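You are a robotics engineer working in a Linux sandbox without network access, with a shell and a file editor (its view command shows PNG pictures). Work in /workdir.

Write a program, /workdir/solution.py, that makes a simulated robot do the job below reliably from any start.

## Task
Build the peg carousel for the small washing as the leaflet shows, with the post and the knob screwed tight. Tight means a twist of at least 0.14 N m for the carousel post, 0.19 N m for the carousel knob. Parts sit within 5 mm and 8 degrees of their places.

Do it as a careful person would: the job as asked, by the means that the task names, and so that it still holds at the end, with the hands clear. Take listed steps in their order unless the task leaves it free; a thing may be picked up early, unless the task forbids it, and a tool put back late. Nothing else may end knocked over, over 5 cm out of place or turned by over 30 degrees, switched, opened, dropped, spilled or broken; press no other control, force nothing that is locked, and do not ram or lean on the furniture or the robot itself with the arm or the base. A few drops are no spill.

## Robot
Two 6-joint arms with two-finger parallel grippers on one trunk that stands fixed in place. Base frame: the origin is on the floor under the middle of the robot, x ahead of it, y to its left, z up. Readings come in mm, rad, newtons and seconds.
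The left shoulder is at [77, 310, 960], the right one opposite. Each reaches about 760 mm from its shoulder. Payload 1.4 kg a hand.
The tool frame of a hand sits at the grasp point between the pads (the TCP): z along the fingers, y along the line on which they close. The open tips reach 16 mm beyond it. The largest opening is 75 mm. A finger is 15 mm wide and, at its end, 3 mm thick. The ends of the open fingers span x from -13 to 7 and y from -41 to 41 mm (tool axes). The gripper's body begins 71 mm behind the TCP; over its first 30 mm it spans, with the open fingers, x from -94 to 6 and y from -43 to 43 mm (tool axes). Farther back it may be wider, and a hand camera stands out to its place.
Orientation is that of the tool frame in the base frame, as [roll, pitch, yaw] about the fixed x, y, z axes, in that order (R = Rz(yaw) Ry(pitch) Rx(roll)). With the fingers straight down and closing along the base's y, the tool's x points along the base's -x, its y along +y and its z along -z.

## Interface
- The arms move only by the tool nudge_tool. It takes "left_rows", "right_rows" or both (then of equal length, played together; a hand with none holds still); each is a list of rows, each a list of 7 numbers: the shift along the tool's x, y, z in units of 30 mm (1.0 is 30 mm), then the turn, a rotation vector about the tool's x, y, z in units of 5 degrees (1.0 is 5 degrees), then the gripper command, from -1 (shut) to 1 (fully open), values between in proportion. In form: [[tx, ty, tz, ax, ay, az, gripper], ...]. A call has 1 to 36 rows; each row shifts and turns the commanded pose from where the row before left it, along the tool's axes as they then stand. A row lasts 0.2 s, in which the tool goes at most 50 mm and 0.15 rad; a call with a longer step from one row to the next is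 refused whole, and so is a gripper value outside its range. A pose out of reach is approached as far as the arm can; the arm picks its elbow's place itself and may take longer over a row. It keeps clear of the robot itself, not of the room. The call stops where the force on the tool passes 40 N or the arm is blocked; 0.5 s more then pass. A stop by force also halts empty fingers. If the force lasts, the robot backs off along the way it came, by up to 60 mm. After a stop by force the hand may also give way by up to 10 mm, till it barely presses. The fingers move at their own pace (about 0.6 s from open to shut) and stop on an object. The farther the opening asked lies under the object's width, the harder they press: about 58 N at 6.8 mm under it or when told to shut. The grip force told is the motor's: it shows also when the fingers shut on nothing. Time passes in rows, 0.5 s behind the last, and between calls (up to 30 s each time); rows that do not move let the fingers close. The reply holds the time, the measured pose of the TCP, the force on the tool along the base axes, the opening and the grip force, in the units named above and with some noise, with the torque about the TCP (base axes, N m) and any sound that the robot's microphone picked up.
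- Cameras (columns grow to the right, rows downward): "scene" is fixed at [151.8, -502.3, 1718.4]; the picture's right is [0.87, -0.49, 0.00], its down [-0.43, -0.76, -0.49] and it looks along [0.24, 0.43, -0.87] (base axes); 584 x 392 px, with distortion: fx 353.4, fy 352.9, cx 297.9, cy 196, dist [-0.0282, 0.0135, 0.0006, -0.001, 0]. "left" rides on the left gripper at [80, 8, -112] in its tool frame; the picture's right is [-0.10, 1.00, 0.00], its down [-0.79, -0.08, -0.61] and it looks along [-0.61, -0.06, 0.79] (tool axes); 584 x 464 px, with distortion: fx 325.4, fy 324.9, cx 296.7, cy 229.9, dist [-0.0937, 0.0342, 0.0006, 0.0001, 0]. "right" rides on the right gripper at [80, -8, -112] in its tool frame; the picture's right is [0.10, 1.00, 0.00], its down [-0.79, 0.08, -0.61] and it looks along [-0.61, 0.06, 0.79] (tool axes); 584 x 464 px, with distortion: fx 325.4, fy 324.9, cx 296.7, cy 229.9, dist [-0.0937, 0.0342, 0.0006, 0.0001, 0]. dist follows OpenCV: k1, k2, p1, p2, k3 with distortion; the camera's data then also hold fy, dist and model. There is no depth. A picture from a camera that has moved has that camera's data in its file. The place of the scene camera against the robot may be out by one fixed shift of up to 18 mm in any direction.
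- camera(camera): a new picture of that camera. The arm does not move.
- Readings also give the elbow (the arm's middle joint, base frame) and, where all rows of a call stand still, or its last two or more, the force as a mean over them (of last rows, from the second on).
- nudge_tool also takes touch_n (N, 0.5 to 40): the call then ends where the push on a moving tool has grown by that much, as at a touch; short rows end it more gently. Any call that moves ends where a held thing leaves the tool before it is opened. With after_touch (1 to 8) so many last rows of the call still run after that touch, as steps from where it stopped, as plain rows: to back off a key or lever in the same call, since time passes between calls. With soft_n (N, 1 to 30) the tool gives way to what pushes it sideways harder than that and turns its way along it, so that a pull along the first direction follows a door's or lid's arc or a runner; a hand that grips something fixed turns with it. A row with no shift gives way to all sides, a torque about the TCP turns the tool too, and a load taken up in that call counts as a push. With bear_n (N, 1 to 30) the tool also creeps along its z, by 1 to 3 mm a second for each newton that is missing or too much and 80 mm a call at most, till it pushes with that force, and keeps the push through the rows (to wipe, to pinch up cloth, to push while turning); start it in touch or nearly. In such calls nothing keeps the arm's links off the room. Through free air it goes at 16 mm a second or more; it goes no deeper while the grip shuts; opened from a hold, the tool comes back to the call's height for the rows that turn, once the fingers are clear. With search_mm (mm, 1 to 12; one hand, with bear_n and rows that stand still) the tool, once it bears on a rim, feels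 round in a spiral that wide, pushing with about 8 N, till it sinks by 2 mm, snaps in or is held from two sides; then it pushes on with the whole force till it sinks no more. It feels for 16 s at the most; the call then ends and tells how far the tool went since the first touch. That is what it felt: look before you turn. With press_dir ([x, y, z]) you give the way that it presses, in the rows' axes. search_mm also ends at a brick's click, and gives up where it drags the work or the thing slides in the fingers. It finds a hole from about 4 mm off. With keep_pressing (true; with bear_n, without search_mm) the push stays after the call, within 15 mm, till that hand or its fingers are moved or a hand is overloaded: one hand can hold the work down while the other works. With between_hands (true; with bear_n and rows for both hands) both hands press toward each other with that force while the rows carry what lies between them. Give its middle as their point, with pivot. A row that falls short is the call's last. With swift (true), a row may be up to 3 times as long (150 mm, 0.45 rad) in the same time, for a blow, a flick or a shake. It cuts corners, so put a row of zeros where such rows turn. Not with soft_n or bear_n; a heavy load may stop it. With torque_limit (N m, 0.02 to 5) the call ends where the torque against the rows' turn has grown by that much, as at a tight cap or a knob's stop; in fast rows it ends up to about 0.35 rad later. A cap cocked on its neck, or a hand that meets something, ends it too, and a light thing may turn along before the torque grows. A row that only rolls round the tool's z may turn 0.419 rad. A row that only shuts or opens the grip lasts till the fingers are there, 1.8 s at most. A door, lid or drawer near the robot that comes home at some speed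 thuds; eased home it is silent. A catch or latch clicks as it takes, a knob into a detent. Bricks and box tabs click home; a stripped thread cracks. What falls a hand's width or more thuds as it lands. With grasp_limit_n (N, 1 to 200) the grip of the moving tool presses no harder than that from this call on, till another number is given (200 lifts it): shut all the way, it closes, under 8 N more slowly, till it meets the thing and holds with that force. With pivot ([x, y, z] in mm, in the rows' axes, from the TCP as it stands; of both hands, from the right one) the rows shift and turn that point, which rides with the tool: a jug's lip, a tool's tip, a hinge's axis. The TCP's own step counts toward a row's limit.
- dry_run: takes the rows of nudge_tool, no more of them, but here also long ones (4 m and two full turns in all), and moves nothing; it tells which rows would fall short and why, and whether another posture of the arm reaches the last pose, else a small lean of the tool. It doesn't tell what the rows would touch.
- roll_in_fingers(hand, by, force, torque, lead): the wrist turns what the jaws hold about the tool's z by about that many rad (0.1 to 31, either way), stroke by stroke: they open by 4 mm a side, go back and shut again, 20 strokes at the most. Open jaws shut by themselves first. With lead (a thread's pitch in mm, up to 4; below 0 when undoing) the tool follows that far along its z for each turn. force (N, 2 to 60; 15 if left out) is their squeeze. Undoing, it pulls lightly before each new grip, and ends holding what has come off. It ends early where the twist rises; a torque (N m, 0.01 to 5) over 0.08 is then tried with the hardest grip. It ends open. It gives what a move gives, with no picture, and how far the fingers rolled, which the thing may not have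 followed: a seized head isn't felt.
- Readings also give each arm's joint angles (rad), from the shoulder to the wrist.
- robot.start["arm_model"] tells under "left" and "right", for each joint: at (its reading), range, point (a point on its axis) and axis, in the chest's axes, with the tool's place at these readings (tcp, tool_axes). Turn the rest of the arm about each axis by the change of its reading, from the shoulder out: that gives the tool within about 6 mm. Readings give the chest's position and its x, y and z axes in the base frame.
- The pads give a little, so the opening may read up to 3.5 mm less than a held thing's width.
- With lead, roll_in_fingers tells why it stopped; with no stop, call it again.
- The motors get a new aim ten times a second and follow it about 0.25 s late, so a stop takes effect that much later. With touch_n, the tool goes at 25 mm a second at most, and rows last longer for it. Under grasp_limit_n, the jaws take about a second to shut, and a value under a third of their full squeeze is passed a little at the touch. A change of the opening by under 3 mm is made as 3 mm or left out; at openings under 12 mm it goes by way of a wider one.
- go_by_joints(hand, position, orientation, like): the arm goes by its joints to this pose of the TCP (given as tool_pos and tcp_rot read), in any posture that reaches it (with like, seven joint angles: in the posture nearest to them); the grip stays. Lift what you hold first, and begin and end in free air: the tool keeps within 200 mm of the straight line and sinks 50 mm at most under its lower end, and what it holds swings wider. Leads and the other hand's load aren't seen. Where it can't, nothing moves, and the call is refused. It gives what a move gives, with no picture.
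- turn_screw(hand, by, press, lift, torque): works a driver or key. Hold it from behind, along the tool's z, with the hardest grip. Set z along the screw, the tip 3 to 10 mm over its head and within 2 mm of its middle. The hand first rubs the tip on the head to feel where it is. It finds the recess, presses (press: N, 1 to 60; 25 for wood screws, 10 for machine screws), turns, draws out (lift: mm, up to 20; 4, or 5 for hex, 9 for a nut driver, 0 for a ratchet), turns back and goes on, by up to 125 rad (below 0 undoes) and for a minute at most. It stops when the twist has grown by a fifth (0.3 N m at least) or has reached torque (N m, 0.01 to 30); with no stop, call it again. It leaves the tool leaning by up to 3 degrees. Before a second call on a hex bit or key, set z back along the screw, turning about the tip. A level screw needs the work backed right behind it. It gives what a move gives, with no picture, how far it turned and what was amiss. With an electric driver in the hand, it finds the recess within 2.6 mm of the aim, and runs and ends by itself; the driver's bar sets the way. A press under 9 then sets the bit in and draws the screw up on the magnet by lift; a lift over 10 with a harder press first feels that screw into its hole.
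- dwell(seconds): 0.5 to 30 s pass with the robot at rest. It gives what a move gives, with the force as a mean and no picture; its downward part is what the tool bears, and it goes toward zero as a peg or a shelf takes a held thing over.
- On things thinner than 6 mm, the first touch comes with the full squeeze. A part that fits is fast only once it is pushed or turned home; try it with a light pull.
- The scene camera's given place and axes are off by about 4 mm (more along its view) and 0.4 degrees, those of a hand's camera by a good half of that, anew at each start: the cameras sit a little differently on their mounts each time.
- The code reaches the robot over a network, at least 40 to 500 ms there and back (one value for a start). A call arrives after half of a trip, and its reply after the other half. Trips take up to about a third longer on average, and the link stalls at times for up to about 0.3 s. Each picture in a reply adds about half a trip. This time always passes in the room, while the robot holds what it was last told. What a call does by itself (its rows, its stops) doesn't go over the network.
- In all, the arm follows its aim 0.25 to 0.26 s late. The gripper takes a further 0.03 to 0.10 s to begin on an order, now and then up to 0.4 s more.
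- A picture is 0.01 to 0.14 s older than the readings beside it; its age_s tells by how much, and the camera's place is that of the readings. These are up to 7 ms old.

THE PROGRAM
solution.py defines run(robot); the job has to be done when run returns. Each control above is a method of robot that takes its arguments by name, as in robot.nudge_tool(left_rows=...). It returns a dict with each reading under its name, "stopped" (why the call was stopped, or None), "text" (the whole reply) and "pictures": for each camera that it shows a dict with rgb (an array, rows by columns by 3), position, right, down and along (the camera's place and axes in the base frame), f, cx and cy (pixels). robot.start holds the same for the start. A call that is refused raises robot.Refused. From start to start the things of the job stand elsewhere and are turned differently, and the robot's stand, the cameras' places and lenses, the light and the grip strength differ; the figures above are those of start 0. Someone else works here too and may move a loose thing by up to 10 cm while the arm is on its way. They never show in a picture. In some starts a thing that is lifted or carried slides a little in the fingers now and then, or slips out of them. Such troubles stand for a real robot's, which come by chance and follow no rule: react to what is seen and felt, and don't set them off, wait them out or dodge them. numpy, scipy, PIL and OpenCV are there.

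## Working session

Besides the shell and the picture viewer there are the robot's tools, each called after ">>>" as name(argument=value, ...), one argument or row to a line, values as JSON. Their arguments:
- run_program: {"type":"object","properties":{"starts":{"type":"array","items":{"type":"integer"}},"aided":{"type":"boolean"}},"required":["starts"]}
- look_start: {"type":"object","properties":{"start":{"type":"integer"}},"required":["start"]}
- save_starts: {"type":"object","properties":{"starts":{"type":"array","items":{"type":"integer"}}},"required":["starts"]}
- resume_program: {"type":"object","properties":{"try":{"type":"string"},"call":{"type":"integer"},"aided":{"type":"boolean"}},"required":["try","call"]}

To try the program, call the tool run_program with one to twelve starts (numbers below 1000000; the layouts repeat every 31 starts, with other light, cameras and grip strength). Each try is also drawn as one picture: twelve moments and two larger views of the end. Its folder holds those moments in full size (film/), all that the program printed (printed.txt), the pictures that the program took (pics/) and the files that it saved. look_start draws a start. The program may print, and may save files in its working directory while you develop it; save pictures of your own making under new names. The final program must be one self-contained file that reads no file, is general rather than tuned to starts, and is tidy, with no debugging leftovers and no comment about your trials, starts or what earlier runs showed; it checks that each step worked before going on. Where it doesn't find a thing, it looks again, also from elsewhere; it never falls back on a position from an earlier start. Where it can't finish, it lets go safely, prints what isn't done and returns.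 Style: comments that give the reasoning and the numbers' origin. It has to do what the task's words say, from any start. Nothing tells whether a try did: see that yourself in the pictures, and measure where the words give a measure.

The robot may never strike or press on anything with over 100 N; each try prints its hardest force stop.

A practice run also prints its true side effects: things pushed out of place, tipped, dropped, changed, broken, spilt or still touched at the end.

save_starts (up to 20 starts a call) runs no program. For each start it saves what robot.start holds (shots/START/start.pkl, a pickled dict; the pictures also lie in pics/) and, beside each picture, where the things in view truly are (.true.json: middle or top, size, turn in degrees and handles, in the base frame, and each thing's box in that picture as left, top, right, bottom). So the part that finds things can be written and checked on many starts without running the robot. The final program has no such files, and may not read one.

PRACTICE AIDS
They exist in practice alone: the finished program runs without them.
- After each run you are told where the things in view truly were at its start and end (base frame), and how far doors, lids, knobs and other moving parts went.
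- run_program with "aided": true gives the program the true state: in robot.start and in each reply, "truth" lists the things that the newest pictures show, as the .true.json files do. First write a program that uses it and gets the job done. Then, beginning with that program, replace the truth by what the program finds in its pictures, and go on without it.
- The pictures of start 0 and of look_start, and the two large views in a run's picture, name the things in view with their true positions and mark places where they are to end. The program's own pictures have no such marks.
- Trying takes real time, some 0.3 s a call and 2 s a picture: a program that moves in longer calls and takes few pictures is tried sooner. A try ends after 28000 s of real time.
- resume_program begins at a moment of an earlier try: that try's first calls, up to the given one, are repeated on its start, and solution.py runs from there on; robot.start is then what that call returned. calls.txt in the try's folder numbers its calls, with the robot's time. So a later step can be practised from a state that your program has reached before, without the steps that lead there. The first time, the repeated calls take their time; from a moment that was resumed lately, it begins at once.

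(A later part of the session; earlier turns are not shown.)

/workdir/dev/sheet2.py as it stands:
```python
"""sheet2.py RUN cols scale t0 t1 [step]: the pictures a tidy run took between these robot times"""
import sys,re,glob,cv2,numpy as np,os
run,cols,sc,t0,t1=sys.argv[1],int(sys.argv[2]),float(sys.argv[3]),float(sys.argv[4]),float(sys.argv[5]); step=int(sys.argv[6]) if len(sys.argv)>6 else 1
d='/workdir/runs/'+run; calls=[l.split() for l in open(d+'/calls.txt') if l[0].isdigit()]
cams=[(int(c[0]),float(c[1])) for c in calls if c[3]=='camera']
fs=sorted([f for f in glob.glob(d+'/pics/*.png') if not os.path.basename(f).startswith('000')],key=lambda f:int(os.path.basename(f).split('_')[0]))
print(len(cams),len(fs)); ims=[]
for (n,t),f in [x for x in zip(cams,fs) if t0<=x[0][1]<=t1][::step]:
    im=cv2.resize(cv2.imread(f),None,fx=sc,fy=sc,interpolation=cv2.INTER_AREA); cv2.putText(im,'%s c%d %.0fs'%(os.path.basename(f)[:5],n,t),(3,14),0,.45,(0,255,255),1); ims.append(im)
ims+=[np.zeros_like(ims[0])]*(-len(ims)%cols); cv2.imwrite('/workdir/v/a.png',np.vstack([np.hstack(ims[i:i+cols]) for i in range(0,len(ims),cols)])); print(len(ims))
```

>>> run_program(
  starts=[500,513,526,539,552,565,578,591,604,617,630,643],
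)

```text
start 500: the program ran to its end; ended at 1775 s after 1051 calls; force stops 0; side effects: none; picture: runs/045_start500/film.png
truly, at the start (base frame, mm): carousel foot middle [465.0, 99.0, 771.0], turned 148.0 degrees; drip dish middle [521.0, -172.0, 772.0], turned -92.0 degrees; carousel hub middle [320.0, -273.0, 785.0], turned -92.0 degrees; carousel arm middle [311.0, 393.0, 778.0], turned -90.0 degrees; hanging peg middle [301.0, -109.0, 793.0], turned -92.0 degrees; carousel arm middle [355.0, 393.0, 778.0], turned -90.0 degrees; hanging peg middle [299.0, -171.0, 793.0], turned -92.0 degrees; carousel arm middle [399.0, 393.0, 778.0], turned -90.0 degrees; hanging peg middle [363.0, -111.0, 793.0], turned -92.0 degrees; carousel arm middle [443.0, 393.0, 778.0], turned -90.0 degrees; hanging peg middle [361.0, -173.0, 793.0], turned -92.0 degrees; carousel arm middle [487.0, 393.0, 778.0], turned -90.0 degrees; hanging peg middle [425.0, -113.0, 793.0], turned -92.0 degrees; carousel arm middle [531.0, 394.0, 778.0], turned -90.0 degrees; hanging peg middle [423.0, -175.0, 793.0], turned -92.0 degrees; clamp disc middle [435.0, -277.0, 768.0], turned -92.0 degrees
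truly, at the end (base frame, mm): carousel foot middle [338.0, 123.0, 771.0], turned -168.0 degrees; drip dish middle [338.0, 123.0, 786.0], turned -53.0 degrees; carousel hub middle [338.0, 122.0, 953.0], turned -72.0 degrees; carousel arm middle [253.0, 141.0, 949.0], turned 168.0 degrees; hanging peg middle [295.0, 256.0, 947.0], turned -73.0 degrees; carousel arm middle [312.0, 205.0, 949.0], turned 107.0 degrees; hanging peg middle [475.0, 92.0, 947.0], turned -12.0 degrees; carousel arm middle [279.0, 59.0, 949.0], turned -133.0 degrees; hanging peg middle [243.0, 20.0, 947.0], turned -131.0 degrees; carousel arm middle [423.0, 104.0, 949.0], turned -12.0 degrees; hanging peg middle [432.0, 226.0, 947.0], turned -132.0 degrees; carousel arm middle [396.0, 186.0, 949.0], turned 48.0 degrees; hanging peg middle [379.0, -11.0, 947.0], turned -73.0 degrees; carousel arm middle [363.0, 39.0, 949.0], turned -73.0 degrees; hanging peg middle [202.0, 151.0, 947.0], turned -12.0 degrees; clamp disc middle [339.0, 123.0, 974.0], turned -87.0 degrees
The post is tight at 0.24 N m.
fitting the arm: the arm isn't where it was
fitting the disc: the disc isn't where it was
The knob is tight at 0.29 N m.
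The carousel is built.

start 513: the program ran to its end; ended at 1996 s after 1052 calls; force stops 0; side effects: none; picture: runs/045_start513/film.png
truly, at the start (base frame, mm): carousel foot middle [578.0, 191.0, 771.0], turned 85.0 degrees; drip dish middle [584.0, -73.0, 772.0], turned -85.0 degrees; carousel hub middle [396.0, -197.0, 785.0], turned -85.0 degrees; carousel arm middle [357.0, 472.0, 778.0], turned -93.0 degrees; hanging peg middle [358.0, -37.0, 793.0], turned -85.0 degrees; carousel arm middle [400.0, 469.0, 778.0], turned -93.0 degrees; hanging peg middle [363.0, -98.0, 793.0], turned -85.0 degrees; carousel arm middle [444.0, 467.0, 778.0], turned -93.0 degrees; hanging peg middle [420.0, -32.0, 793.0], turned -85.0 degrees; carousel arm middle [488.0, 465.0, 778.0], turned -93.0 degrees; hanging peg middle [425.0, -93.0, 793.0], turned -85.0 degrees; carousel arm middle [532.0, 463.0, 778.0], turned -93.0 degrees; hanging peg middle [482.0, -27.0, 793.0], turned -85.0 degrees; carousel arm middle [576.0, 461.0, 778.0], turned -93.0 degrees; hanging peg middle [487.0, -88.0, 793.0], turned -85.0 degrees; clamp disc middle [511.0, -188.0, 768.0], turned -85.0 degrees
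truly, at the end (base frame, mm): carousel foot middle [388.0, 193.0, 771.0], turned 94.0 degrees; drip dish middle [389.0, 193.0, 786.0], turned -114.0 degrees; carousel hub middle [388.0, 193.0, 953.0], turned 127.0 degrees; carousel arm middle [440.0, 124.0, 950.0], turned -53.0 degrees; hanging peg middle [303.0, 305.0, 947.0], turned -53.0 degrees; carousel arm middle [473.0, 204.0, 950.0], turned 7.0 degrees; hanging peg middle [471.0, 82.0, 948.0], turned -53.0 degrees; carousel arm middle [354.0, 114.0, 949.0], turned -114.0 degrees; hanging peg middle [333.0, 66.0, 947.0], turned -113.0 degrees; carousel arm middle [419.0, 274.0, 950.0], turned 69.0 degrees; hanging peg middle [526.0, 211.0, 948.0], turned 6.0 degrees; carousel arm middle [335.0, 262.0, 949.0], turned 127.0 degrees; hanging peg middle [439.0, 323.0, 948.0], turned -111.0 degrees; carousel arm middle [302.0, 183.0, 949.0], turned -174.0 degrees; hanging peg middle [250.0, 177.0, 947.0], turned 6.0 degrees; clamp disc middle [388.0, 193.0, 975.0], turned -48.0 degrees
The post is tight at 0.30 N m.
The knob is tight at 0.32 N m.
The carousel is built.

start 526: the program ran to its end; ended at 1541 s after 1022 calls; force stops 0; side effects: none; picture: runs/045_start526/film.png
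truly, at the start (base frame, mm): carousel foot middle [411.0, 207.0, 771.0], turned 16.0 degrees; drip dish middle [530.0, -77.0, 772.0], turned -92.0 degrees; carousel hub middle [329.0, -178.0, 785.0], turned -92.0 degrees; carousel arm middle [298.0, 489.0, 778.0], turned -89.0 degrees; hanging peg middle [310.0, -14.0, 793.0], turned -92.0 degrees; carousel arm middle [342.0, 490.0, 778.0], turned -89.0 degrees; hanging peg middle [308.0, -76.0, 793.0], turned -92.0 degrees; carousel arm middle [386.0, 491.0, 778.0], turned -89.0 degrees; hanging peg middle [372.0, -16.0, 793.0], turned -92.0 degrees; carousel arm middle [425.0, 563.0, 768.0], turned -90.0 degrees; hanging peg middle [370.0, -78.0, 793.0], turned -92.0 degrees; carousel arm middle [474.0, 493.0, 778.0], turned -89.0 degrees; hanging peg middle [434.0, -19.0, 793.0], turned -92.0 degrees; carousel arm middle [518.0, 494.0, 778.0], turned -89.0 degrees; hanging peg middle [432.0, -81.0, 793.0], turned -92.0 degrees; clamp disc middle [444.0, -182.0, 768.0], turned -92.0 degrees
truly, at the end (base frame, mm): carousel foot middle [483.0, 207.0, 771.0], turned 14.0 degrees; drip dish middle [483.0, 206.0, 786.0], turned -109.0 degrees; carousel arm middle [567.0, 224.0, 949.0], turned 12.0 degrees; carousel arm middle [509.0, 289.0, 949.0], turned 72.0 degrees; hanging peg middle [364.0, 32.0, 774.0], turned 6.0 degrees; carousel arm middle [540.0, 141.0, 949.0], turned -48.0 degrees; hanging peg middle [372.0, -16.0, 793.0], turned -92.0 degrees; carousel arm middle [454.0, 124.0, 949.0], turned -109.0 degrees; hanging peg middle [370.0, -78.0, 793.0], turned -92.0 degrees; carousel arm middle [397.0, 188.0, 949.0], turned -168.0 degrees; hanging peg middle [438.0, 74.0, 947.0], turned -108.0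 degrees; hanging peg middle [432.0, -81.0, 793.0], turned -92.0 degrees; carousel post middle [483.0, 207.0, 884.0], turned 161.0 degrees; carousel arm tray middle [433.0, 497.0, 768.0], turned -89.0 degrees
The post is tight at 0.27 N m.
The knob is tight at 0.26 N m.
fitting the peg: the hand met something
fitting the peg: the peg isn't where it was
fitting the peg: the peg isn't where it was
fitting the peg: the peg isn't where it was
fitting the peg: the peg isn't where it was
fitting the peg: the peg isn't where it was
fitting the peg: the peg isn't where it was
fitting the peg: the peg isn't where it was
Not done: fitting the peg and all after it.

start 539: the program ran to its end; ended at 1439 s after 432 calls; force stops 0; side effects: none; picture: runs/045_start539/film.png
truly, at the start (base frame, mm): carousel foot middle [469.0, 252.0, 771.0], turned 96.0 degrees; drip dish middle [566.0, -13.0, 772.0], turned -90.0 degrees; carousel hub middle [368.0, -120.0, 785.0], turned -90.0 degrees; carousel arm middle [362.0, 540.0, 778.0], turned -92.0 degrees; hanging peg middle [344.0, 44.0, 793.0], turned -90.0 degrees; carousel arm middle [405.0, 539.0, 778.0], turned -92.0 degrees; hanging peg middle [344.0, -18.0, 793.0], turned -90.0 degrees; carousel arm middle [449.0, 537.0, 778.0], turned -92.0 degrees; hanging peg middle [406.0, 43.0, 793.0], turned -90.0 degrees; carousel arm middle [493.0, 535.0, 778.0], turned -92.0 degrees; hanging peg middle [406.0, -19.0, 793.0], turned -90.0 degrees; carousel arm middle [537.0, 533.0, 778.0], turned -92.0 degrees; hanging peg middle [468.0, 43.0, 793.0], turned -90.0 degrees; carousel arm middle [581.0, 531.0, 778.0], turned -92.0 degrees; hanging peg middle [457.0, -48.0, 793.0], turned 93.0 degrees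; clamp disc middle [483.0, -121.0, 768.0], turned -90.0 degrees
truly, at the end (base frame, mm): carousel foot middle [385.0, 296.0, 771.0], turned 73.0 degrees; drip dish middle [386.0, 296.0, 786.0], turned -91.0 degrees; carousel hub middle [368.0, -120.0, 785.0], turned -90.0 degrees; carousel arm middle [362.0, 540.0, 778.0], turned -92.0 degrees; hanging peg middle [344.0, 44.0, 793.0], turned -90.0 degrees; carousel arm middle [405.0, 539.0, 778.0], turned -92.0 degrees; hanging peg middle [344.0, -18.0, 793.0], turned -90.0 degrees; carousel arm middle [443.0, 537.0, 778.0], turned -99.0 degrees; hanging peg middle [406.0, 43.0, 793.0], turned -90.0 degrees; carousel arm middle [500.0, 537.0, 778.0], turned -86.0 degrees; hanging peg middle [406.0, -19.0, 793.0], turned -90.0 degrees; carousel arm middle [537.0, 533.0, 778.0], turned -92.0 degrees; hanging peg middle [468.0, 43.0, 793.0], turned -90.0 degrees; carousel arm middle [581.0, 531.0, 778.0], turned -92.0 degrees; hanging peg middle [457.0, -48.0, 793.0], turned 93.0 degrees; clamp disc middle [483.0, -121.0, 768.0], turned -90.0 degrees
fitting the post: the post has come off
fitting the post: the post isn't where it was
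fitting the post: the post isn't where it was
fitting the post: the post isn't where it was
fitting the post: the post isn't where it was
fitting the post: the post isn't where it was
fitting the post: no post is to be found where a hand can take it
fitting the post: no post is to be found where a hand can take it
Not done: fitting the post and all after it.

start 552: the program ran to its end; ended at 2152 s after 1303 calls; force stops 0; side effects: none; picture: runs/045_start552/film.png
truly, at the start (base frame, mm): carousel foot middle [486.0, 181.0, 771.0], turned -64.0 degrees; drip dish middle [565.0, -51.0, 772.0], turned -89.0 degrees; carousel hub middle [370.0, -162.0, 785.0], turned -89.0 degrees; carousel arm middle [355.0, 491.0, 778.0], turned -88.0 degrees; hanging peg middle [343.0, 1.0, 793.0], turned -89.0 degrees; carousel arm middle [399.0, 492.0, 778.0], turned -88.0 degrees; hanging peg middle [344.0, -61.0, 793.0], turned -89.0 degrees; carousel arm middle [443.0, 494.0, 778.0], turned -88.0 degrees; hanging peg middle [405.0, 1.0, 793.0], turned -89.0 degrees; carousel arm middle [487.0, 495.0, 778.0], turned -88.0 degrees; hanging peg middle [406.0, -61.0, 793.0], turned -89.0 degrees; carousel arm middle [531.0, 497.0, 778.0], turned -88.0 degrees; hanging peg middle [467.0, 2.0, 793.0], turned -89.0 degrees; carousel arm middle [575.0, 498.0, 778.0], turned -88.0 degrees; hanging peg middle [468.0, -60.0, 793.0], turned -89.0 degrees; clamp disc middle [485.0, -160.0, 768.0], turned -89.0 degrees
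truly, at the end (base frame, mm): carousel foot middle [384.0, 238.0, 771.0], turned -102.0 degrees; drip dish middle [384.0, 238.0, 786.0], turned -108.0 degrees; carousel hub middle [384.0, 237.0, 953.0], turned 148.0 degrees; carousel arm middle [461.0, 277.0, 949.0], turned 27.0 degrees; hanging peg middle [382.0, 98.0, 947.0], turned -90.0 degrees; carousel arm middle [457.0, 190.0, 949.0], turned -33.0 degrees; hanging peg middle [501.0, 161.0, 947.0], turned -32.0 degrees; carousel arm middle [383.0, 151.0, 949.0], turned -90.0 degrees; hanging peg middle [269.0, 316.0, 947.0], turned -35.0 degrees; carousel arm middle [308.0, 196.0, 949.0], turned -152.0 degrees; hanging peg middle [508.0, 301.0, 947.0], turned 27.0 degrees; carousel arm middle [383.0, 324.0, 949.0], turned 92.0 degrees; hanging peg middle [381.0, 377.0, 947.0], turned -88.0 degrees; carousel arm middle [312.0, 286.0, 949.0], turned 145.0 degrees; hanging peg middle [261.0, 171.0, 947.0], turned 28.0 degrees; clamp disc middle [384.0, 236.0, 974.0], turned -122.0 degrees
The post is tight at 0.30 N m.
fitting the arm: the arm isn't where it was
fitting the arm: the arm doesn't go in
The knob is tight at 0.30 N m.
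The carousel is built.

start 565: the program ran to its end; ended at 1748 s after 1142 calls; force stops 0; side effects: none; picture: runs/045_start565/film.png
truly, at the start (base frame, mm): carousel foot middle [556.0, 206.0, 771.0], turned 10.0 degrees; drip dish middle [579.0, -73.0, 772.0], turned -87.0 degrees; carousel hub middle [389.0, -193.0, 785.0], turned -87.0 degrees; carousel arm middle [352.0, 490.0, 778.0], turned -90.0 degrees; hanging peg middle [355.0, -32.0, 793.0], turned -87.0 degrees; carousel arm middle [396.0, 490.0, 778.0], turned -90.0 degrees; hanging peg middle [358.0, -94.0, 793.0], turned -87.0 degrees; carousel arm middle [440.0, 490.0, 778.0], turned -90.0 degrees; hanging peg middle [416.0, -28.0, 793.0], turned -87.0 degrees; carousel arm middle [484.0, 489.0, 778.0], turned -90.0 degrees; hanging peg middle [420.0, -90.0, 793.0], turned -87.0 degrees; carousel arm middle [528.0, 489.0, 778.0], turned -90.0 degrees; hanging peg middle [478.0, -24.0, 793.0], turned -87.0 degrees; carousel arm middle [572.0, 489.0, 778.0], turned -90.0 degrees; hanging peg middle [482.0, -86.0, 793.0], turned -87.0 degrees; clamp disc middle [504.0, -186.0, 768.0], turned -87.0 degrees
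truly, at the end (base frame, mm): carousel foot middle [377.0, 204.0, 771.0], turned 23.0 degrees; drip dish middle [377.0, 203.0, 786.0], turned -126.0 degrees; carousel hub middle [377.0, 204.0, 953.0], turned 77.0 degrees; carousel arm middle [356.0, 120.0, 949.0], turned -105.0 degrees; hanging peg middle [242.0, 169.0, 947.0], turned -166.0 degrees; carousel arm middle [440.0, 145.0, 949.0], turned -43.0 degrees; hanging peg middle [342.0, 70.0, 947.0], turned -105.0 degrees; carousel arm middle [460.0, 229.0, 949.0], turned 17.0 degrees; hanging peg middle [408.0, 339.0, 947.0], turned -103.0 degrees; carousel arm middle [294.0, 181.0, 949.0], turned -166.0 degrees; hanging peg middle [479.0, 108.0, 947.0], turned -44.0 degrees; carousel arm middle [311.0, 260.0, 949.0], turned 141.0 degrees; hanging peg middle [511.0, 245.0, 947.0], turned -163.0 degrees; carousel arm middle [396.0, 289.0, 949.0], turned 77.0 degrees; hanging peg middle [270.0, 293.0, 947.0], turned -39.0 degrees; clamp disc middle [377.0, 204.0, 974.0], turned -122.0 degrees
The post is tight at 0.34 N m.
fitting the arm: the arm isn't where it was
The knob is tight at 0.27 N m.
fitting the peg: the arm fell short of a pose
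The carousel is built.

start 578: the program ran to its end; ended at 1877 s after 1056 calls; force stops 0; side effects: none; picture: runs/045_start578/film.png
truly, at the start (base frame, mm): carousel foot middle [431.0, 229.0, 771.0], turned 60.0 degrees; drip dish middle [517.0, -77.0, 772.0], turned -90.0 degrees; carousel hub middle [320.0, -186.0, 785.0], turned -90.0 degrees; carousel arm middle [303.0, 499.0, 778.0], turned -91.0 degrees; hanging peg middle [294.0, -24.0, 793.0], turned -90.0 degrees; carousel arm middle [347.0, 498.0, 778.0], turned -91.0 degrees; carousel arm middle [391.0, 497.0, 778.0], turned -91.0 degrees; hanging peg middle [356.0, -23.0, 793.0], turned -90.0 degrees; carousel arm middle [435.0, 496.0, 778.0], turned -91.0 degrees; hanging peg middle [357.0, -85.0, 793.0], turned -90.0 degrees; carousel arm middle [479.0, 495.0, 778.0], turned -91.0 degrees; hanging peg middle [418.0, -23.0, 793.0], turned -90.0 degrees; carousel arm middle [523.0, 494.0, 778.0], turned -91.0 degrees; hanging peg middle [419.0, -85.0, 793.0], turned -90.0 degrees; clamp disc middle [435.0, -186.0, 768.0], turned -90.0 degrees; carousel post middle [536.0, -202.0, 866.0], turned -90.0 degrees
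truly, at the end (base frame, mm): carousel foot middle [328.0, 208.0, 771.0], turned 74.0 degrees; drip dish middle [329.0, 207.0, 786.0], turned -91.0 degrees; carousel hub middle [329.0, 207.0, 953.0], turned 63.0 degrees; carousel arm middle [287.0, 131.0, 950.0], turned -120.0 degrees; hanging peg middle [261.0, 86.0, 949.0], turned -119.0 degrees; carousel arm middle [374.0, 133.0, 950.0], turned -60.0 degrees; hanging peg middle [400.0, 88.0, 949.0], turned -58.0 degrees; carousel arm middle [242.0, 201.0, 950.0], turned -176.0 degrees; hanging peg middle [391.0, 331.0, 949.0], turned -116.0 degrees; carousel arm middle [415.0, 210.0, 950.0], turned 2.0 degrees; hanging peg middle [467.0, 211.0, 949.0], turned 2.0 degrees; carousel arm middle [280.0, 279.0, 950.0], turned 125.0 degrees; hanging peg middle [250.0, 322.0, 949.0], turned -55.0 degrees; carousel arm middle [368.0, 284.0, 950.0], turned 64.0 degrees; hanging peg middle [189.0, 197.0, 949.0], turned 4.0 degrees; clamp disc middle [330.0, 207.0, 974.0], turned -86.0 degrees
The post is tight at 0.22 N m.
The knob is tight at 0.28 N m.
The carousel is built.

start 591: the program ran to its end; ended at 1838 s after 1081 calls; force stops 0; side effects: none; picture: runs/045_start591/film.png
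truly, at the start (base frame, mm): carousel foot middle [453.0, 264.0, 771.0], turned 155.0 degrees; drip dish middle [540.0, 2.0, 772.0], turned -89.0 degrees; carousel hub middle [345.0, -109.0, 785.0], turned -89.0 degrees; carousel arm middle [305.0, 527.0, 778.0], turned -93.0 degrees; hanging peg middle [317.0, 53.0, 793.0], turned -89.0 degrees; carousel arm middle [349.0, 525.0, 778.0], turned -93.0 degrees; hanging peg middle [318.0, -9.0, 793.0], turned -89.0 degrees; carousel arm middle [393.0, 523.0, 778.0], turned -93.0 degrees; hanging peg middle [379.0, 54.0, 793.0], turned -89.0 degrees; carousel arm middle [437.0, 521.0, 778.0], turned -93.0 degrees; hanging peg middle [380.0, -8.0, 793.0], turned -89.0 degrees; carousel arm middle [492.0, 529.0, 768.0], turned -173.0 degrees; hanging peg middle [441.0, 55.0, 793.0], turned -89.0 degrees; carousel arm middle [524.0, 517.0, 778.0], turned -93.0 degrees; hanging peg middle [441.0, 16.0, 793.0], turned -73.0 degrees; clamp disc middle [460.0, -107.0, 768.0], turned -89.0 degrees
truly, at the end (base frame, mm): carousel foot middle [498.0, 288.0, 771.0], turned 150.0 degrees; drip dish middle [498.0, 288.0, 786.0], turned -79.0 degrees; carousel arm middle [305.0, 527.0, 778.0], turned -93.0 degrees; hanging peg middle [317.0, 53.0, 793.0], turned -89.0 degrees; carousel arm middle [349.0, 525.0, 778.0], turned -93.0 degrees; hanging peg middle [318.0, -9.0, 793.0], turned -89.0 degrees; carousel arm middle [393.0, 523.0, 778.0], turned -93.0 degrees; hanging peg middle [379.0, 54.0, 793.0], turned -89.0 degrees; carousel arm middle [453.0, 214.0, 947.0], turned -121.0 degrees; hanging peg middle [380.0, -8.0, 793.0], turned -89.0 degrees; carousel arm middle [488.0, 534.0, 768.0], turned -177.0 degrees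; hanging peg middle [441.0, 55.0, 793.0], turned -89.0 degrees; carousel arm middle [412.0, 290.0, 947.0], turned 179.0 degrees; hanging peg middle [441.0, 16.0, 793.0], turned -73.0 degrees; clamp disc middle [460.0, -107.0, 768.0], turned -89.0 degrees; carousel knob middle [575.0, 520.0, 771.0], turned -93.0 degrees
The post is tight at 0.21 N m.
fitting the arm: the arm doesn't go in
fitting the arm: the arm doesn't go in
fitting the arm: the place for the arm can't be made out
fitting the arm: the arm sits so in the fingers that it can't be brought in
fitting the arm: no hand can turn the hub
fitting the arm: no hand can turn the hub
fitting the arm: the arm isn't where it was
fitting the arm: the arm doesn't go in
Not done: fitting the arm and all after it.

start 604: the program ran to its end; ended at 1739 s after 999 calls; force stops 0; side effects: none; picture: runs/045_start604/film.png
truly, at the start (base frame, mm): carousel foot middle [480.0, 76.0, 771.0], turned 172.0 degrees; drip dish middle [533.0, -177.0, 772.0], turned -94.0 degrees; carousel hub middle [329.0, -271.0, 785.0], turned -94.0 degrees; carousel arm middle [307.0, 359.0, 778.0], turned -86.0 degrees; hanging peg middle [315.0, -107.0, 793.0], turned -94.0 degrees; carousel arm middle [351.0, 362.0, 778.0], turned -86.0 degrees; hanging peg middle [311.0, -169.0, 793.0], turned -94.0 degrees; carousel arm middle [395.0, 366.0, 778.0], turned -86.0 degrees; hanging peg middle [376.0, -111.0, 793.0], turned -94.0 degrees; carousel arm middle [438.0, 369.0, 778.0], turned -86.0 degrees; hanging peg middle [372.0, -173.0, 793.0], turned -94.0 degrees; carousel arm middle [482.0, 372.0, 778.0], turned -86.0 degrees; hanging peg middle [438.0, -115.0, 793.0], turned -94.0 degrees;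 carousel arm middle [526.0, 375.0, 778.0], turned -86.0 degrees; hanging peg middle [434.0, -177.0, 793.0], turned -94.0 degrees; clamp disc middle [444.0, -279.0, 768.0], turned -94.0 degrees
truly, at the end (base frame, mm): carousel foot middle [336.0, 133.0, 771.0], turned 167.0 degrees; drip dish middle [336.0, 133.0, 786.0], turned -34.0 degrees; carousel hub middle [336.0, 133.0, 953.0], turned -60.0 degrees; carousel arm middle [292.0, 208.0, 950.0], turned 121.0 degrees; hanging peg middle [269.0, 10.0, 948.0], turned -119.0 degrees; carousel arm middle [249.0, 134.0, 950.0], turned 179.0 degrees; hanging peg middle [406.0, 13.0, 948.0], turned -60.0 degrees; carousel arm middle [380.0, 207.0, 950.0], turned 59.0 degrees; hanging peg middle [266.0, 253.0, 948.0], turned -61.0 degrees; carousel arm middle [294.0, 57.0, 950.0], turned -118.0 degrees; hanging peg middle [476.0, 134.0, 948.0], turned 0.0 degrees; carousel arm middle [379.0, 58.0, 950.0], turned -60.0 degrees; hanging peg middle [406.0, 253.0, 948.0], turned -120.0 degrees; carousel arm middle [423.0, 133.0, 950.0], turned 0.0 degrees; hanging peg middle [198.0, 134.0, 948.0], turned 0.0 degrees; clamp disc middle [335.0, 132.0, 975.0], turned -62.0 degrees
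The post is tight at 0.22 N m.
The knob is tight at 0.30 N m.
The carousel is built.

start 617: the program ran to its end; ended at 1650 s after 1079 calls; force stops 0; side effects: none; picture: runs/045_start617/film.png
truly, at the start (base frame, mm): carousel foot middle [437.0, 231.0, 771.0], turned -27.0 degrees; drip dish middle [480.0, -47.0, 772.0], turned -93.0 degrees; carousel hub middle [278.0, -144.0, 785.0], turned -93.0 degrees; carousel arm middle [256.0, 502.0, 778.0], turned -82.0 degrees; hanging peg middle [262.0, 20.0, 793.0], turned -93.0 degrees; carousel arm middle [300.0, 508.0, 778.0], turned -82.0 degrees; hanging peg middle [258.0, -42.0, 793.0], turned -93.0 degrees; carousel arm middle [318.0, 610.0, 768.0], turned 17.0 degrees; hanging peg middle [324.0, 17.0, 793.0], turned -93.0 degrees; carousel arm middle [387.0, 520.0, 778.0], turned -82.0 degrees; hanging peg middle [320.0, -45.0, 793.0], turned -93.0 degrees; carousel arm middle [431.0, 526.0, 778.0], turned -82.0 degrees; hanging peg middle [386.0, 13.0, 793.0], turned -93.0 degrees; carousel arm middle [474.0, 532.0, 778.0], turned -82.0 degrees; hanging peg middle [382.0, -49.0, 793.0], turned -93.0 degrees; clamp disc middle [393.0, -150.0, 768.0], turned -93.0 degrees
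truly, at the end (base frame, mm): carousel foot middle [435.0, 271.0, 771.0], turned -41.0 degrees; drip dish middle [435.0, 270.0, 786.0], turned -91.0 degrees; carousel hub middle [435.0, 271.0, 953.0], turned -173.0 degrees; carousel arm middle [520.0, 282.0, 950.0], turned 7.0 degrees; hanging peg middle [489.0, 399.0, 947.0], turned 66.0 degrees; carousel arm middle [468.0, 351.0, 949.0], turned 68.0 degrees; hanging peg middle [296.0, 254.0, 948.0], turned 7.0 degrees; carousel arm middle [400.0, 192.0, 950.0], turned -114.0 degrees; hanging peg middle [378.0, 144.0, 948.0], turned -113.0 degrees; carousel arm middle [487.0, 202.0, 950.0], turned -53.0 degrees; hanging peg middle [519.0, 159.0, 948.0], turned -54.0 degrees; carousel arm middle [382.0, 340.0, 949.0], turned 128.0 degrees; hanging peg middle [350.0, 382.0, 947.0], turned -54.0 degrees; carousel arm middle [348.0, 261.0, 950.0], turned -173.0 degrees; hanging peg middle [573.0, 288.0, 947.0], turned 7.0 degrees; clamp disc middle [435.0, 272.0, 975.0], turned -75.0 degrees
The post is tight at 0.40 N m.
The knob is tight at 0.26 N m.
The carousel is built.

start 630: the program ran to its end; ended at 1670 s after 1067 calls; force stops 0; side effects: none; picture: runs/045_start630/film.png
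truly, at the start (base frame, mm): carousel foot middle [530.0, 133.0, 771.0], turned -45.0 degrees; drip dish middle [522.0, -113.0, 772.0], turned -88.0 degrees; carousel hub middle [330.0, -229.0, 785.0], turned -88.0 degrees; carousel arm middle [311.0, 492.0, 778.0], turned -97.0 degrees; hanging peg middle [298.0, -67.0, 793.0], turned -88.0 degrees; carousel arm middle [355.0, 487.0, 778.0], turned -97.0 degrees; hanging peg middle [301.0, -129.0, 793.0], turned -88.0 degrees; carousel arm middle [399.0, 482.0, 778.0], turned -97.0 degrees; hanging peg middle [360.0, -64.0, 793.0], turned -88.0 degrees; carousel arm middle [442.0, 476.0, 778.0], turned -97.0 degrees; hanging peg middle [363.0, -126.0, 793.0], turned -88.0 degrees; carousel arm middle [486.0, 471.0, 778.0], turned -97.0 degrees; hanging peg middle [422.0, -62.0, 793.0], turned -88.0 degrees; carousel arm middle [530.0, 466.0, 778.0], turned -97.0 degrees; hanging peg middle [425.0, -124.0, 793.0], turned -88.0 degrees; clamp disc middle [445.0, -224.0, 768.0], turned -88.0 degrees
truly, at the end (base frame, mm): carousel foot middle [330.0, 165.0, 771.0], turned 6.0 degrees; drip dish middle [330.0, 165.0, 786.0], turned -124.0 degrees; carousel hub middle [330.0, 165.0, 953.0], turned 113.0 degrees; carousel arm middle [416.0, 155.0, 950.0], turned -7.0 degrees; hanging peg middle [468.0, 149.0, 949.0], turned -6.0 degrees; carousel arm middle [365.0, 86.0, 950.0], turned -66.0 degrees; hanging peg middle [387.0, 38.0, 949.0], turned -66.0 degrees; carousel arm middle [382.0, 235.0, 950.0], turned 54.0 degrees; hanging peg middle [250.0, 52.0, 949.0], turned -126.0 degrees; carousel arm middle [280.0, 95.0, 950.0], turned -125.0 degrees; hanging peg middle [413.0, 278.0, 949.0], turned -126.0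 degrees; carousel arm middle [297.0, 245.0, 950.0], turned 113.0 degrees; hanging peg middle [276.0, 294.0, 949.0], turned -67.0 degrees; carousel arm middle [244.0, 174.0, 950.0], turned 175.0 degrees; hanging peg middle [192.0, 179.0, 949.0], turned -6.0 degrees; clamp disc middle [331.0, 166.0, 974.0], turned -54.0 degrees
The post is tight at 0.35 N m.
tightening the knob: the hand met something
The knob is tight at 0.28 N m.
The carousel is built.

start 643: the program ran to its end; ended at 1144 s after 543 calls; force stops 0; side effects: none; picture: runs/045_start643/film.png
truly, at the start (base frame, mm): carousel foot middle [462.0, 225.0, 771.0], turned 140.0 degrees; drip dish middle [493.0, -45.0, 772.0], turned -86.0 degrees; carousel hub middle [304.0, -168.0, 785.0], turned -86.0 degrees; carousel arm middle [260.0, 485.0, 778.0], turned -90.0 degrees; hanging peg middle [267.0, -7.0, 793.0], turned -86.0 degrees; carousel arm middle [304.0, 485.0, 778.0], turned -90.0 degrees; hanging peg middle [272.0, -69.0, 793.0], turned -86.0 degrees; carousel arm middle [348.0, 485.0, 778.0], turned -90.0 degrees; hanging peg middle [329.0, -2.0, 793.0], turned -86.0 degrees; carousel arm middle [392.0, 485.0, 778.0], turned -90.0 degrees; hanging peg middle [334.0, -64.0, 793.0], turned -86.0 degrees; carousel arm middle [436.0, 485.0, 778.0], turned -90.0 degrees; hanging peg middle [391.0, 2.0, 793.0], turned -86.0 degrees; carousel arm middle [480.0, 485.0, 778.0], turned -90.0 degrees; hanging peg middle [395.0, -60.0, 793.0], turned -86.0 degrees; clamp disc middle [419.0, -159.0, 768.0], turned -86.0 degrees
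truly, at the end (base frame, mm): carousel foot middle [329.0, 238.0, 771.0], turned 156.0 degrees; drip dish middle [329.0, 237.0, 786.0], turned -87.0 degrees; carousel hub middle [329.0, 237.0, 953.0], turned -43.0 degrees; carousel arm middle [246.0, 212.0, 948.0], turned -163.0 degrees; hanging peg middle [267.0, -7.0, 793.0], turned -86.0 degrees; carousel arm middle [265.0, 296.0, 948.0], turned 137.0 degrees; hanging peg middle [272.0, -69.0, 793.0], turned -86.0 degrees; carousel arm middle [288.0, 520.0, 778.0], turned -52.0 degrees; hanging peg middle [329.0, -2.0, 793.0], turned -86.0 degrees; carousel arm middle [349.0, 322.0, 948.0], turned 77.0 degrees; hanging peg middle [334.0, -64.0, 793.0], turned -86.0 degrees; carousel arm middle [310.0, 153.0, 948.0], turned -103.0 degrees; hanging peg middle [391.0, 2.0, 793.0], turned -86.0 degrees; carousel arm middle [393.0, 179.0, 948.0], turned -43.0 degrees; hanging peg middle [395.0, -60.0, 793.0], turned -86.0 degrees; clamp disc middle [419.0, -159.0, 768.0], turned -86.0 degrees
placing the foot: the foot didn't get to its place
The post is tight at 0.34 N m.
fitting the arm: the arm isn't where it was
fitting the arm: no arm is to be found where a hand can take it
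fitting the arm: no arm is to be found where a hand can take it
fitting the arm: no arm is to be found where a hand can take it
fitting the arm: no arm is to be found where a hand can take it
fitting the arm: no arm is to be found where a hand can take it
fitting the arm: no arm is to be found where a hand can take it
fitting the arm: no arm is to be found where a hand can take it
fitting the arm: no arm is to be found where a hand can take it
Not done: fitting the arm and all after it.
```

```bash
cd /workdir/dev; export OMP_NUM_THREADS=1; python3 sheet2.py 045_start643 8 0.4 760 1150 1
```

```text
151 151
40
```

View /workdir/v/a.png

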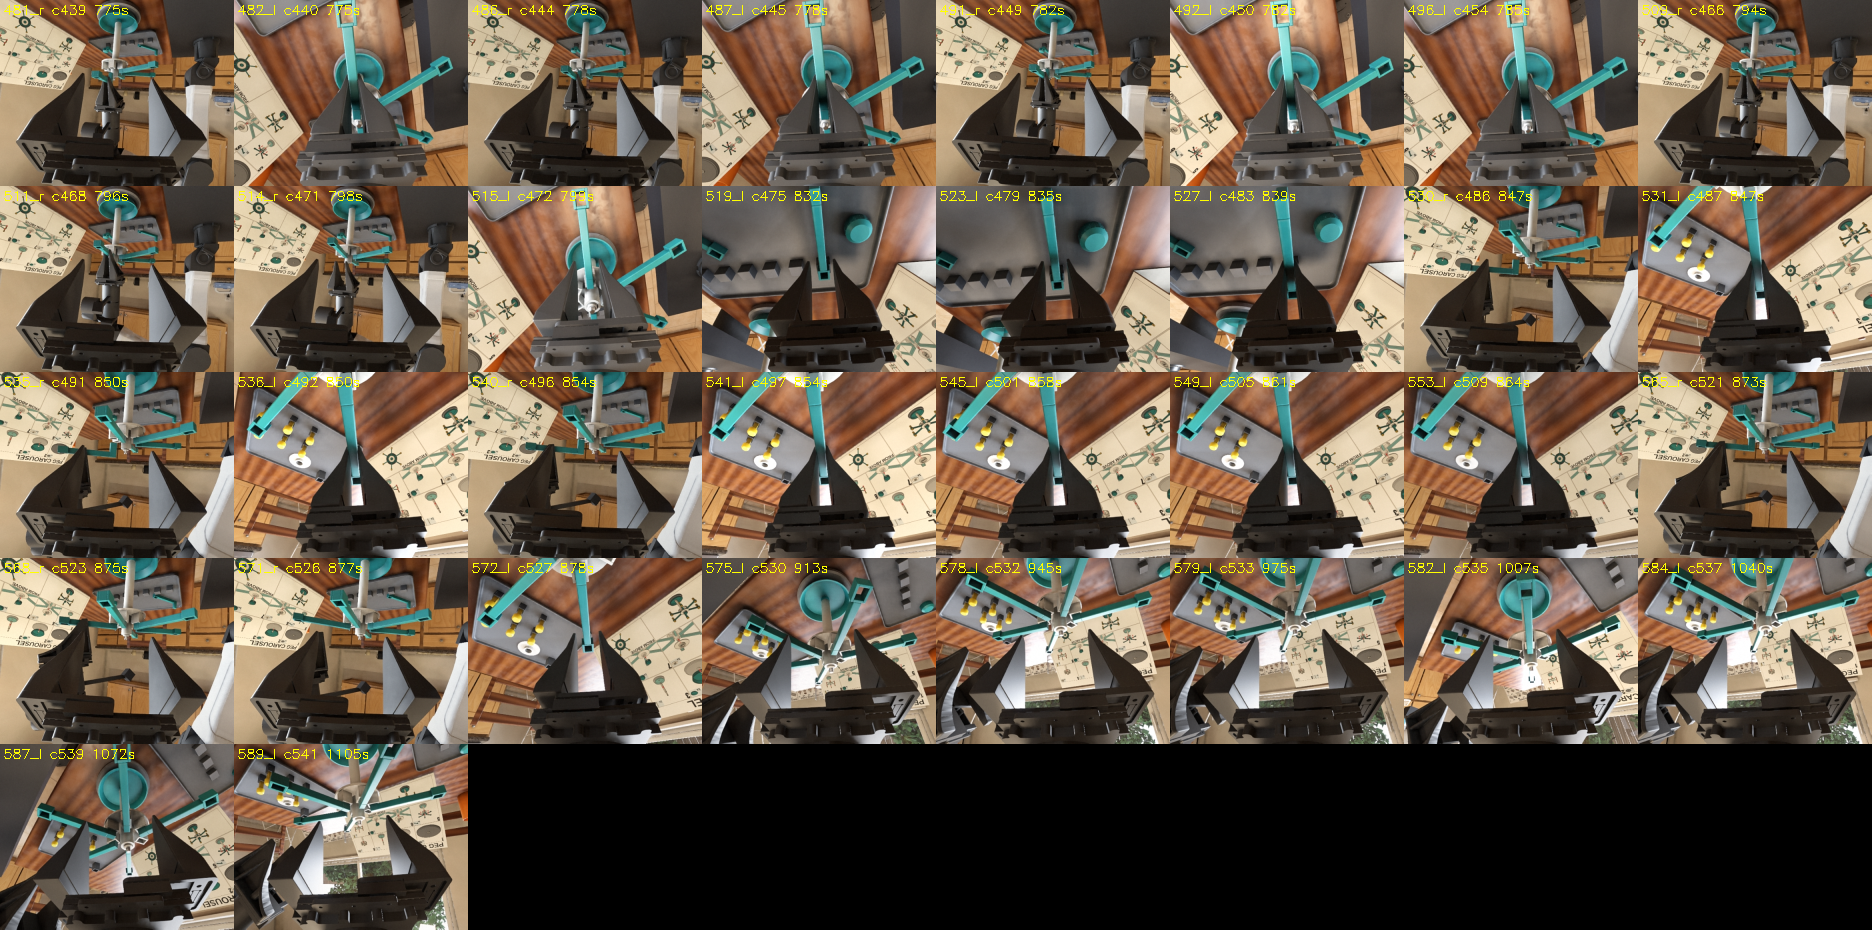

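```bash
cd /workdir; stat -c '%y %n' runs/045_*/film.png | cut -c12-19,36-; cd dev; export OMP_NUM_THREADS=1; python3 sheet2.py 045_start539 8 0.4 250 800 1; cp ../v/a.png ../v/b.png; python3 sheet2.py 045_start526 8 0.4 1290 1545 1; cp ../v/a.png ../v/c.png; python3 sheet2.py 045_start591 9 0.36 600 1840 4; cat t51.py
```

```text
00:00:00 runs/045_start500/film.png
00:00:00 runs/045_start513/film.png
00:00:00 runs/045_start526/film.png
00:00:00 runs/045_start539/film.png
00:00:00 runs/045_start552/film.png
00:00:00 runs/045_start565/film.png
00:00:00 runs/045_start578/film.png
00:00:00 runs/045_start591/film.png
00:00:00 runs/045_start604/film.png
00:00:00 runs/045_start617/film.png
00:00:00 runs/045_start630/film.png
00:00:00 runs/045_start643/film.png
172 172
80
268 268
48
296 296
63
"""t51.py ck pose n: plans for the next arm, moved by up to 100 mm; pose: eye, side, back"""
from t30 import *
import multiprocessing as mp
prog.note=lambda *a:None
POSES={'eye':[at(-48.5)@turn(y=10.4)@at(48.5)],'side':[at(z=6.8)@turn(y=-1.8)@turn(x=s) for s in(-90,90)],'back':[at(z=34)@turn(x=180)]}
def place(run,ck,how,seed):
    M=load(run,ck); W=M.world; rng=np.random.default_rng(seed); th=min(W.all('arm',fitted=False),key=lambda t:t.T[0,3]); home=th.T[:2,3]
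    for _ in range(5000):
        a=rng.uniform(0,7); p=home+rng.uniform(30,100)*np.array([np.cos(a),np.sin(a)]); r=at(yaw=yaw_of(th.T)+rng.uniform(-110,110))@POSES[how][rng.integers(len(POSES[how]))]
        T=at(*p,W.floor(np.r_[p,0]))@at(*-apply(r,th.shape.middle)[:2])@r
        pts=apply(T,th.shape.skin); pts[:,2]=np.maximum(pts[:,2],T[2,3]-r[2,3]+2)
        if all(t.shape.distance(apply(inv(t.T),pts)).min()>0.5 for t in W.things if t is not th): break
    th.T=T; return M,th
def one(a):
    run,ck,how,seed=a; M,th=place(*a); W=M.world; T=th.T; t0=time.time()
    tg=M.targets('arm'); pl=M.plan([th],tg); rl=None if pl else M.plan_relay([th],tg); p=pl or rl
    return '%s %s yaw %.0f -> %s %s (%.0fs)'%(run[4:],apply(T,th.shape.middle).round(),bearing(T[:3,0]),'direct' if pl else 'relay' if rl else 'NONE',p and (p[0].side,p[2].cost,p[3].spin,p[3].T[:2,3].round(),round(tilt_of(p[3].T))),time.time()-t0)
if __name__=='__main__':
    runs=['039_start%d'%n for n in (124,125,126,127,129,138,139,151,152,153,154)]; n=0
    with mp.Pool(2) as p:
        for s in p.imap(one,[(r,sys.argv[1],sys.argv[2],i*7+k) for i,r in enumerate(runs) for k in range(int(sys.argv[3]))]):
            n+='NONE' not in s
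            if 'NONE' in s or len(sys.argv)>4: print(s,flush=True)
    print(n,'of',len(runs)*int(sys.argv[3]))
```

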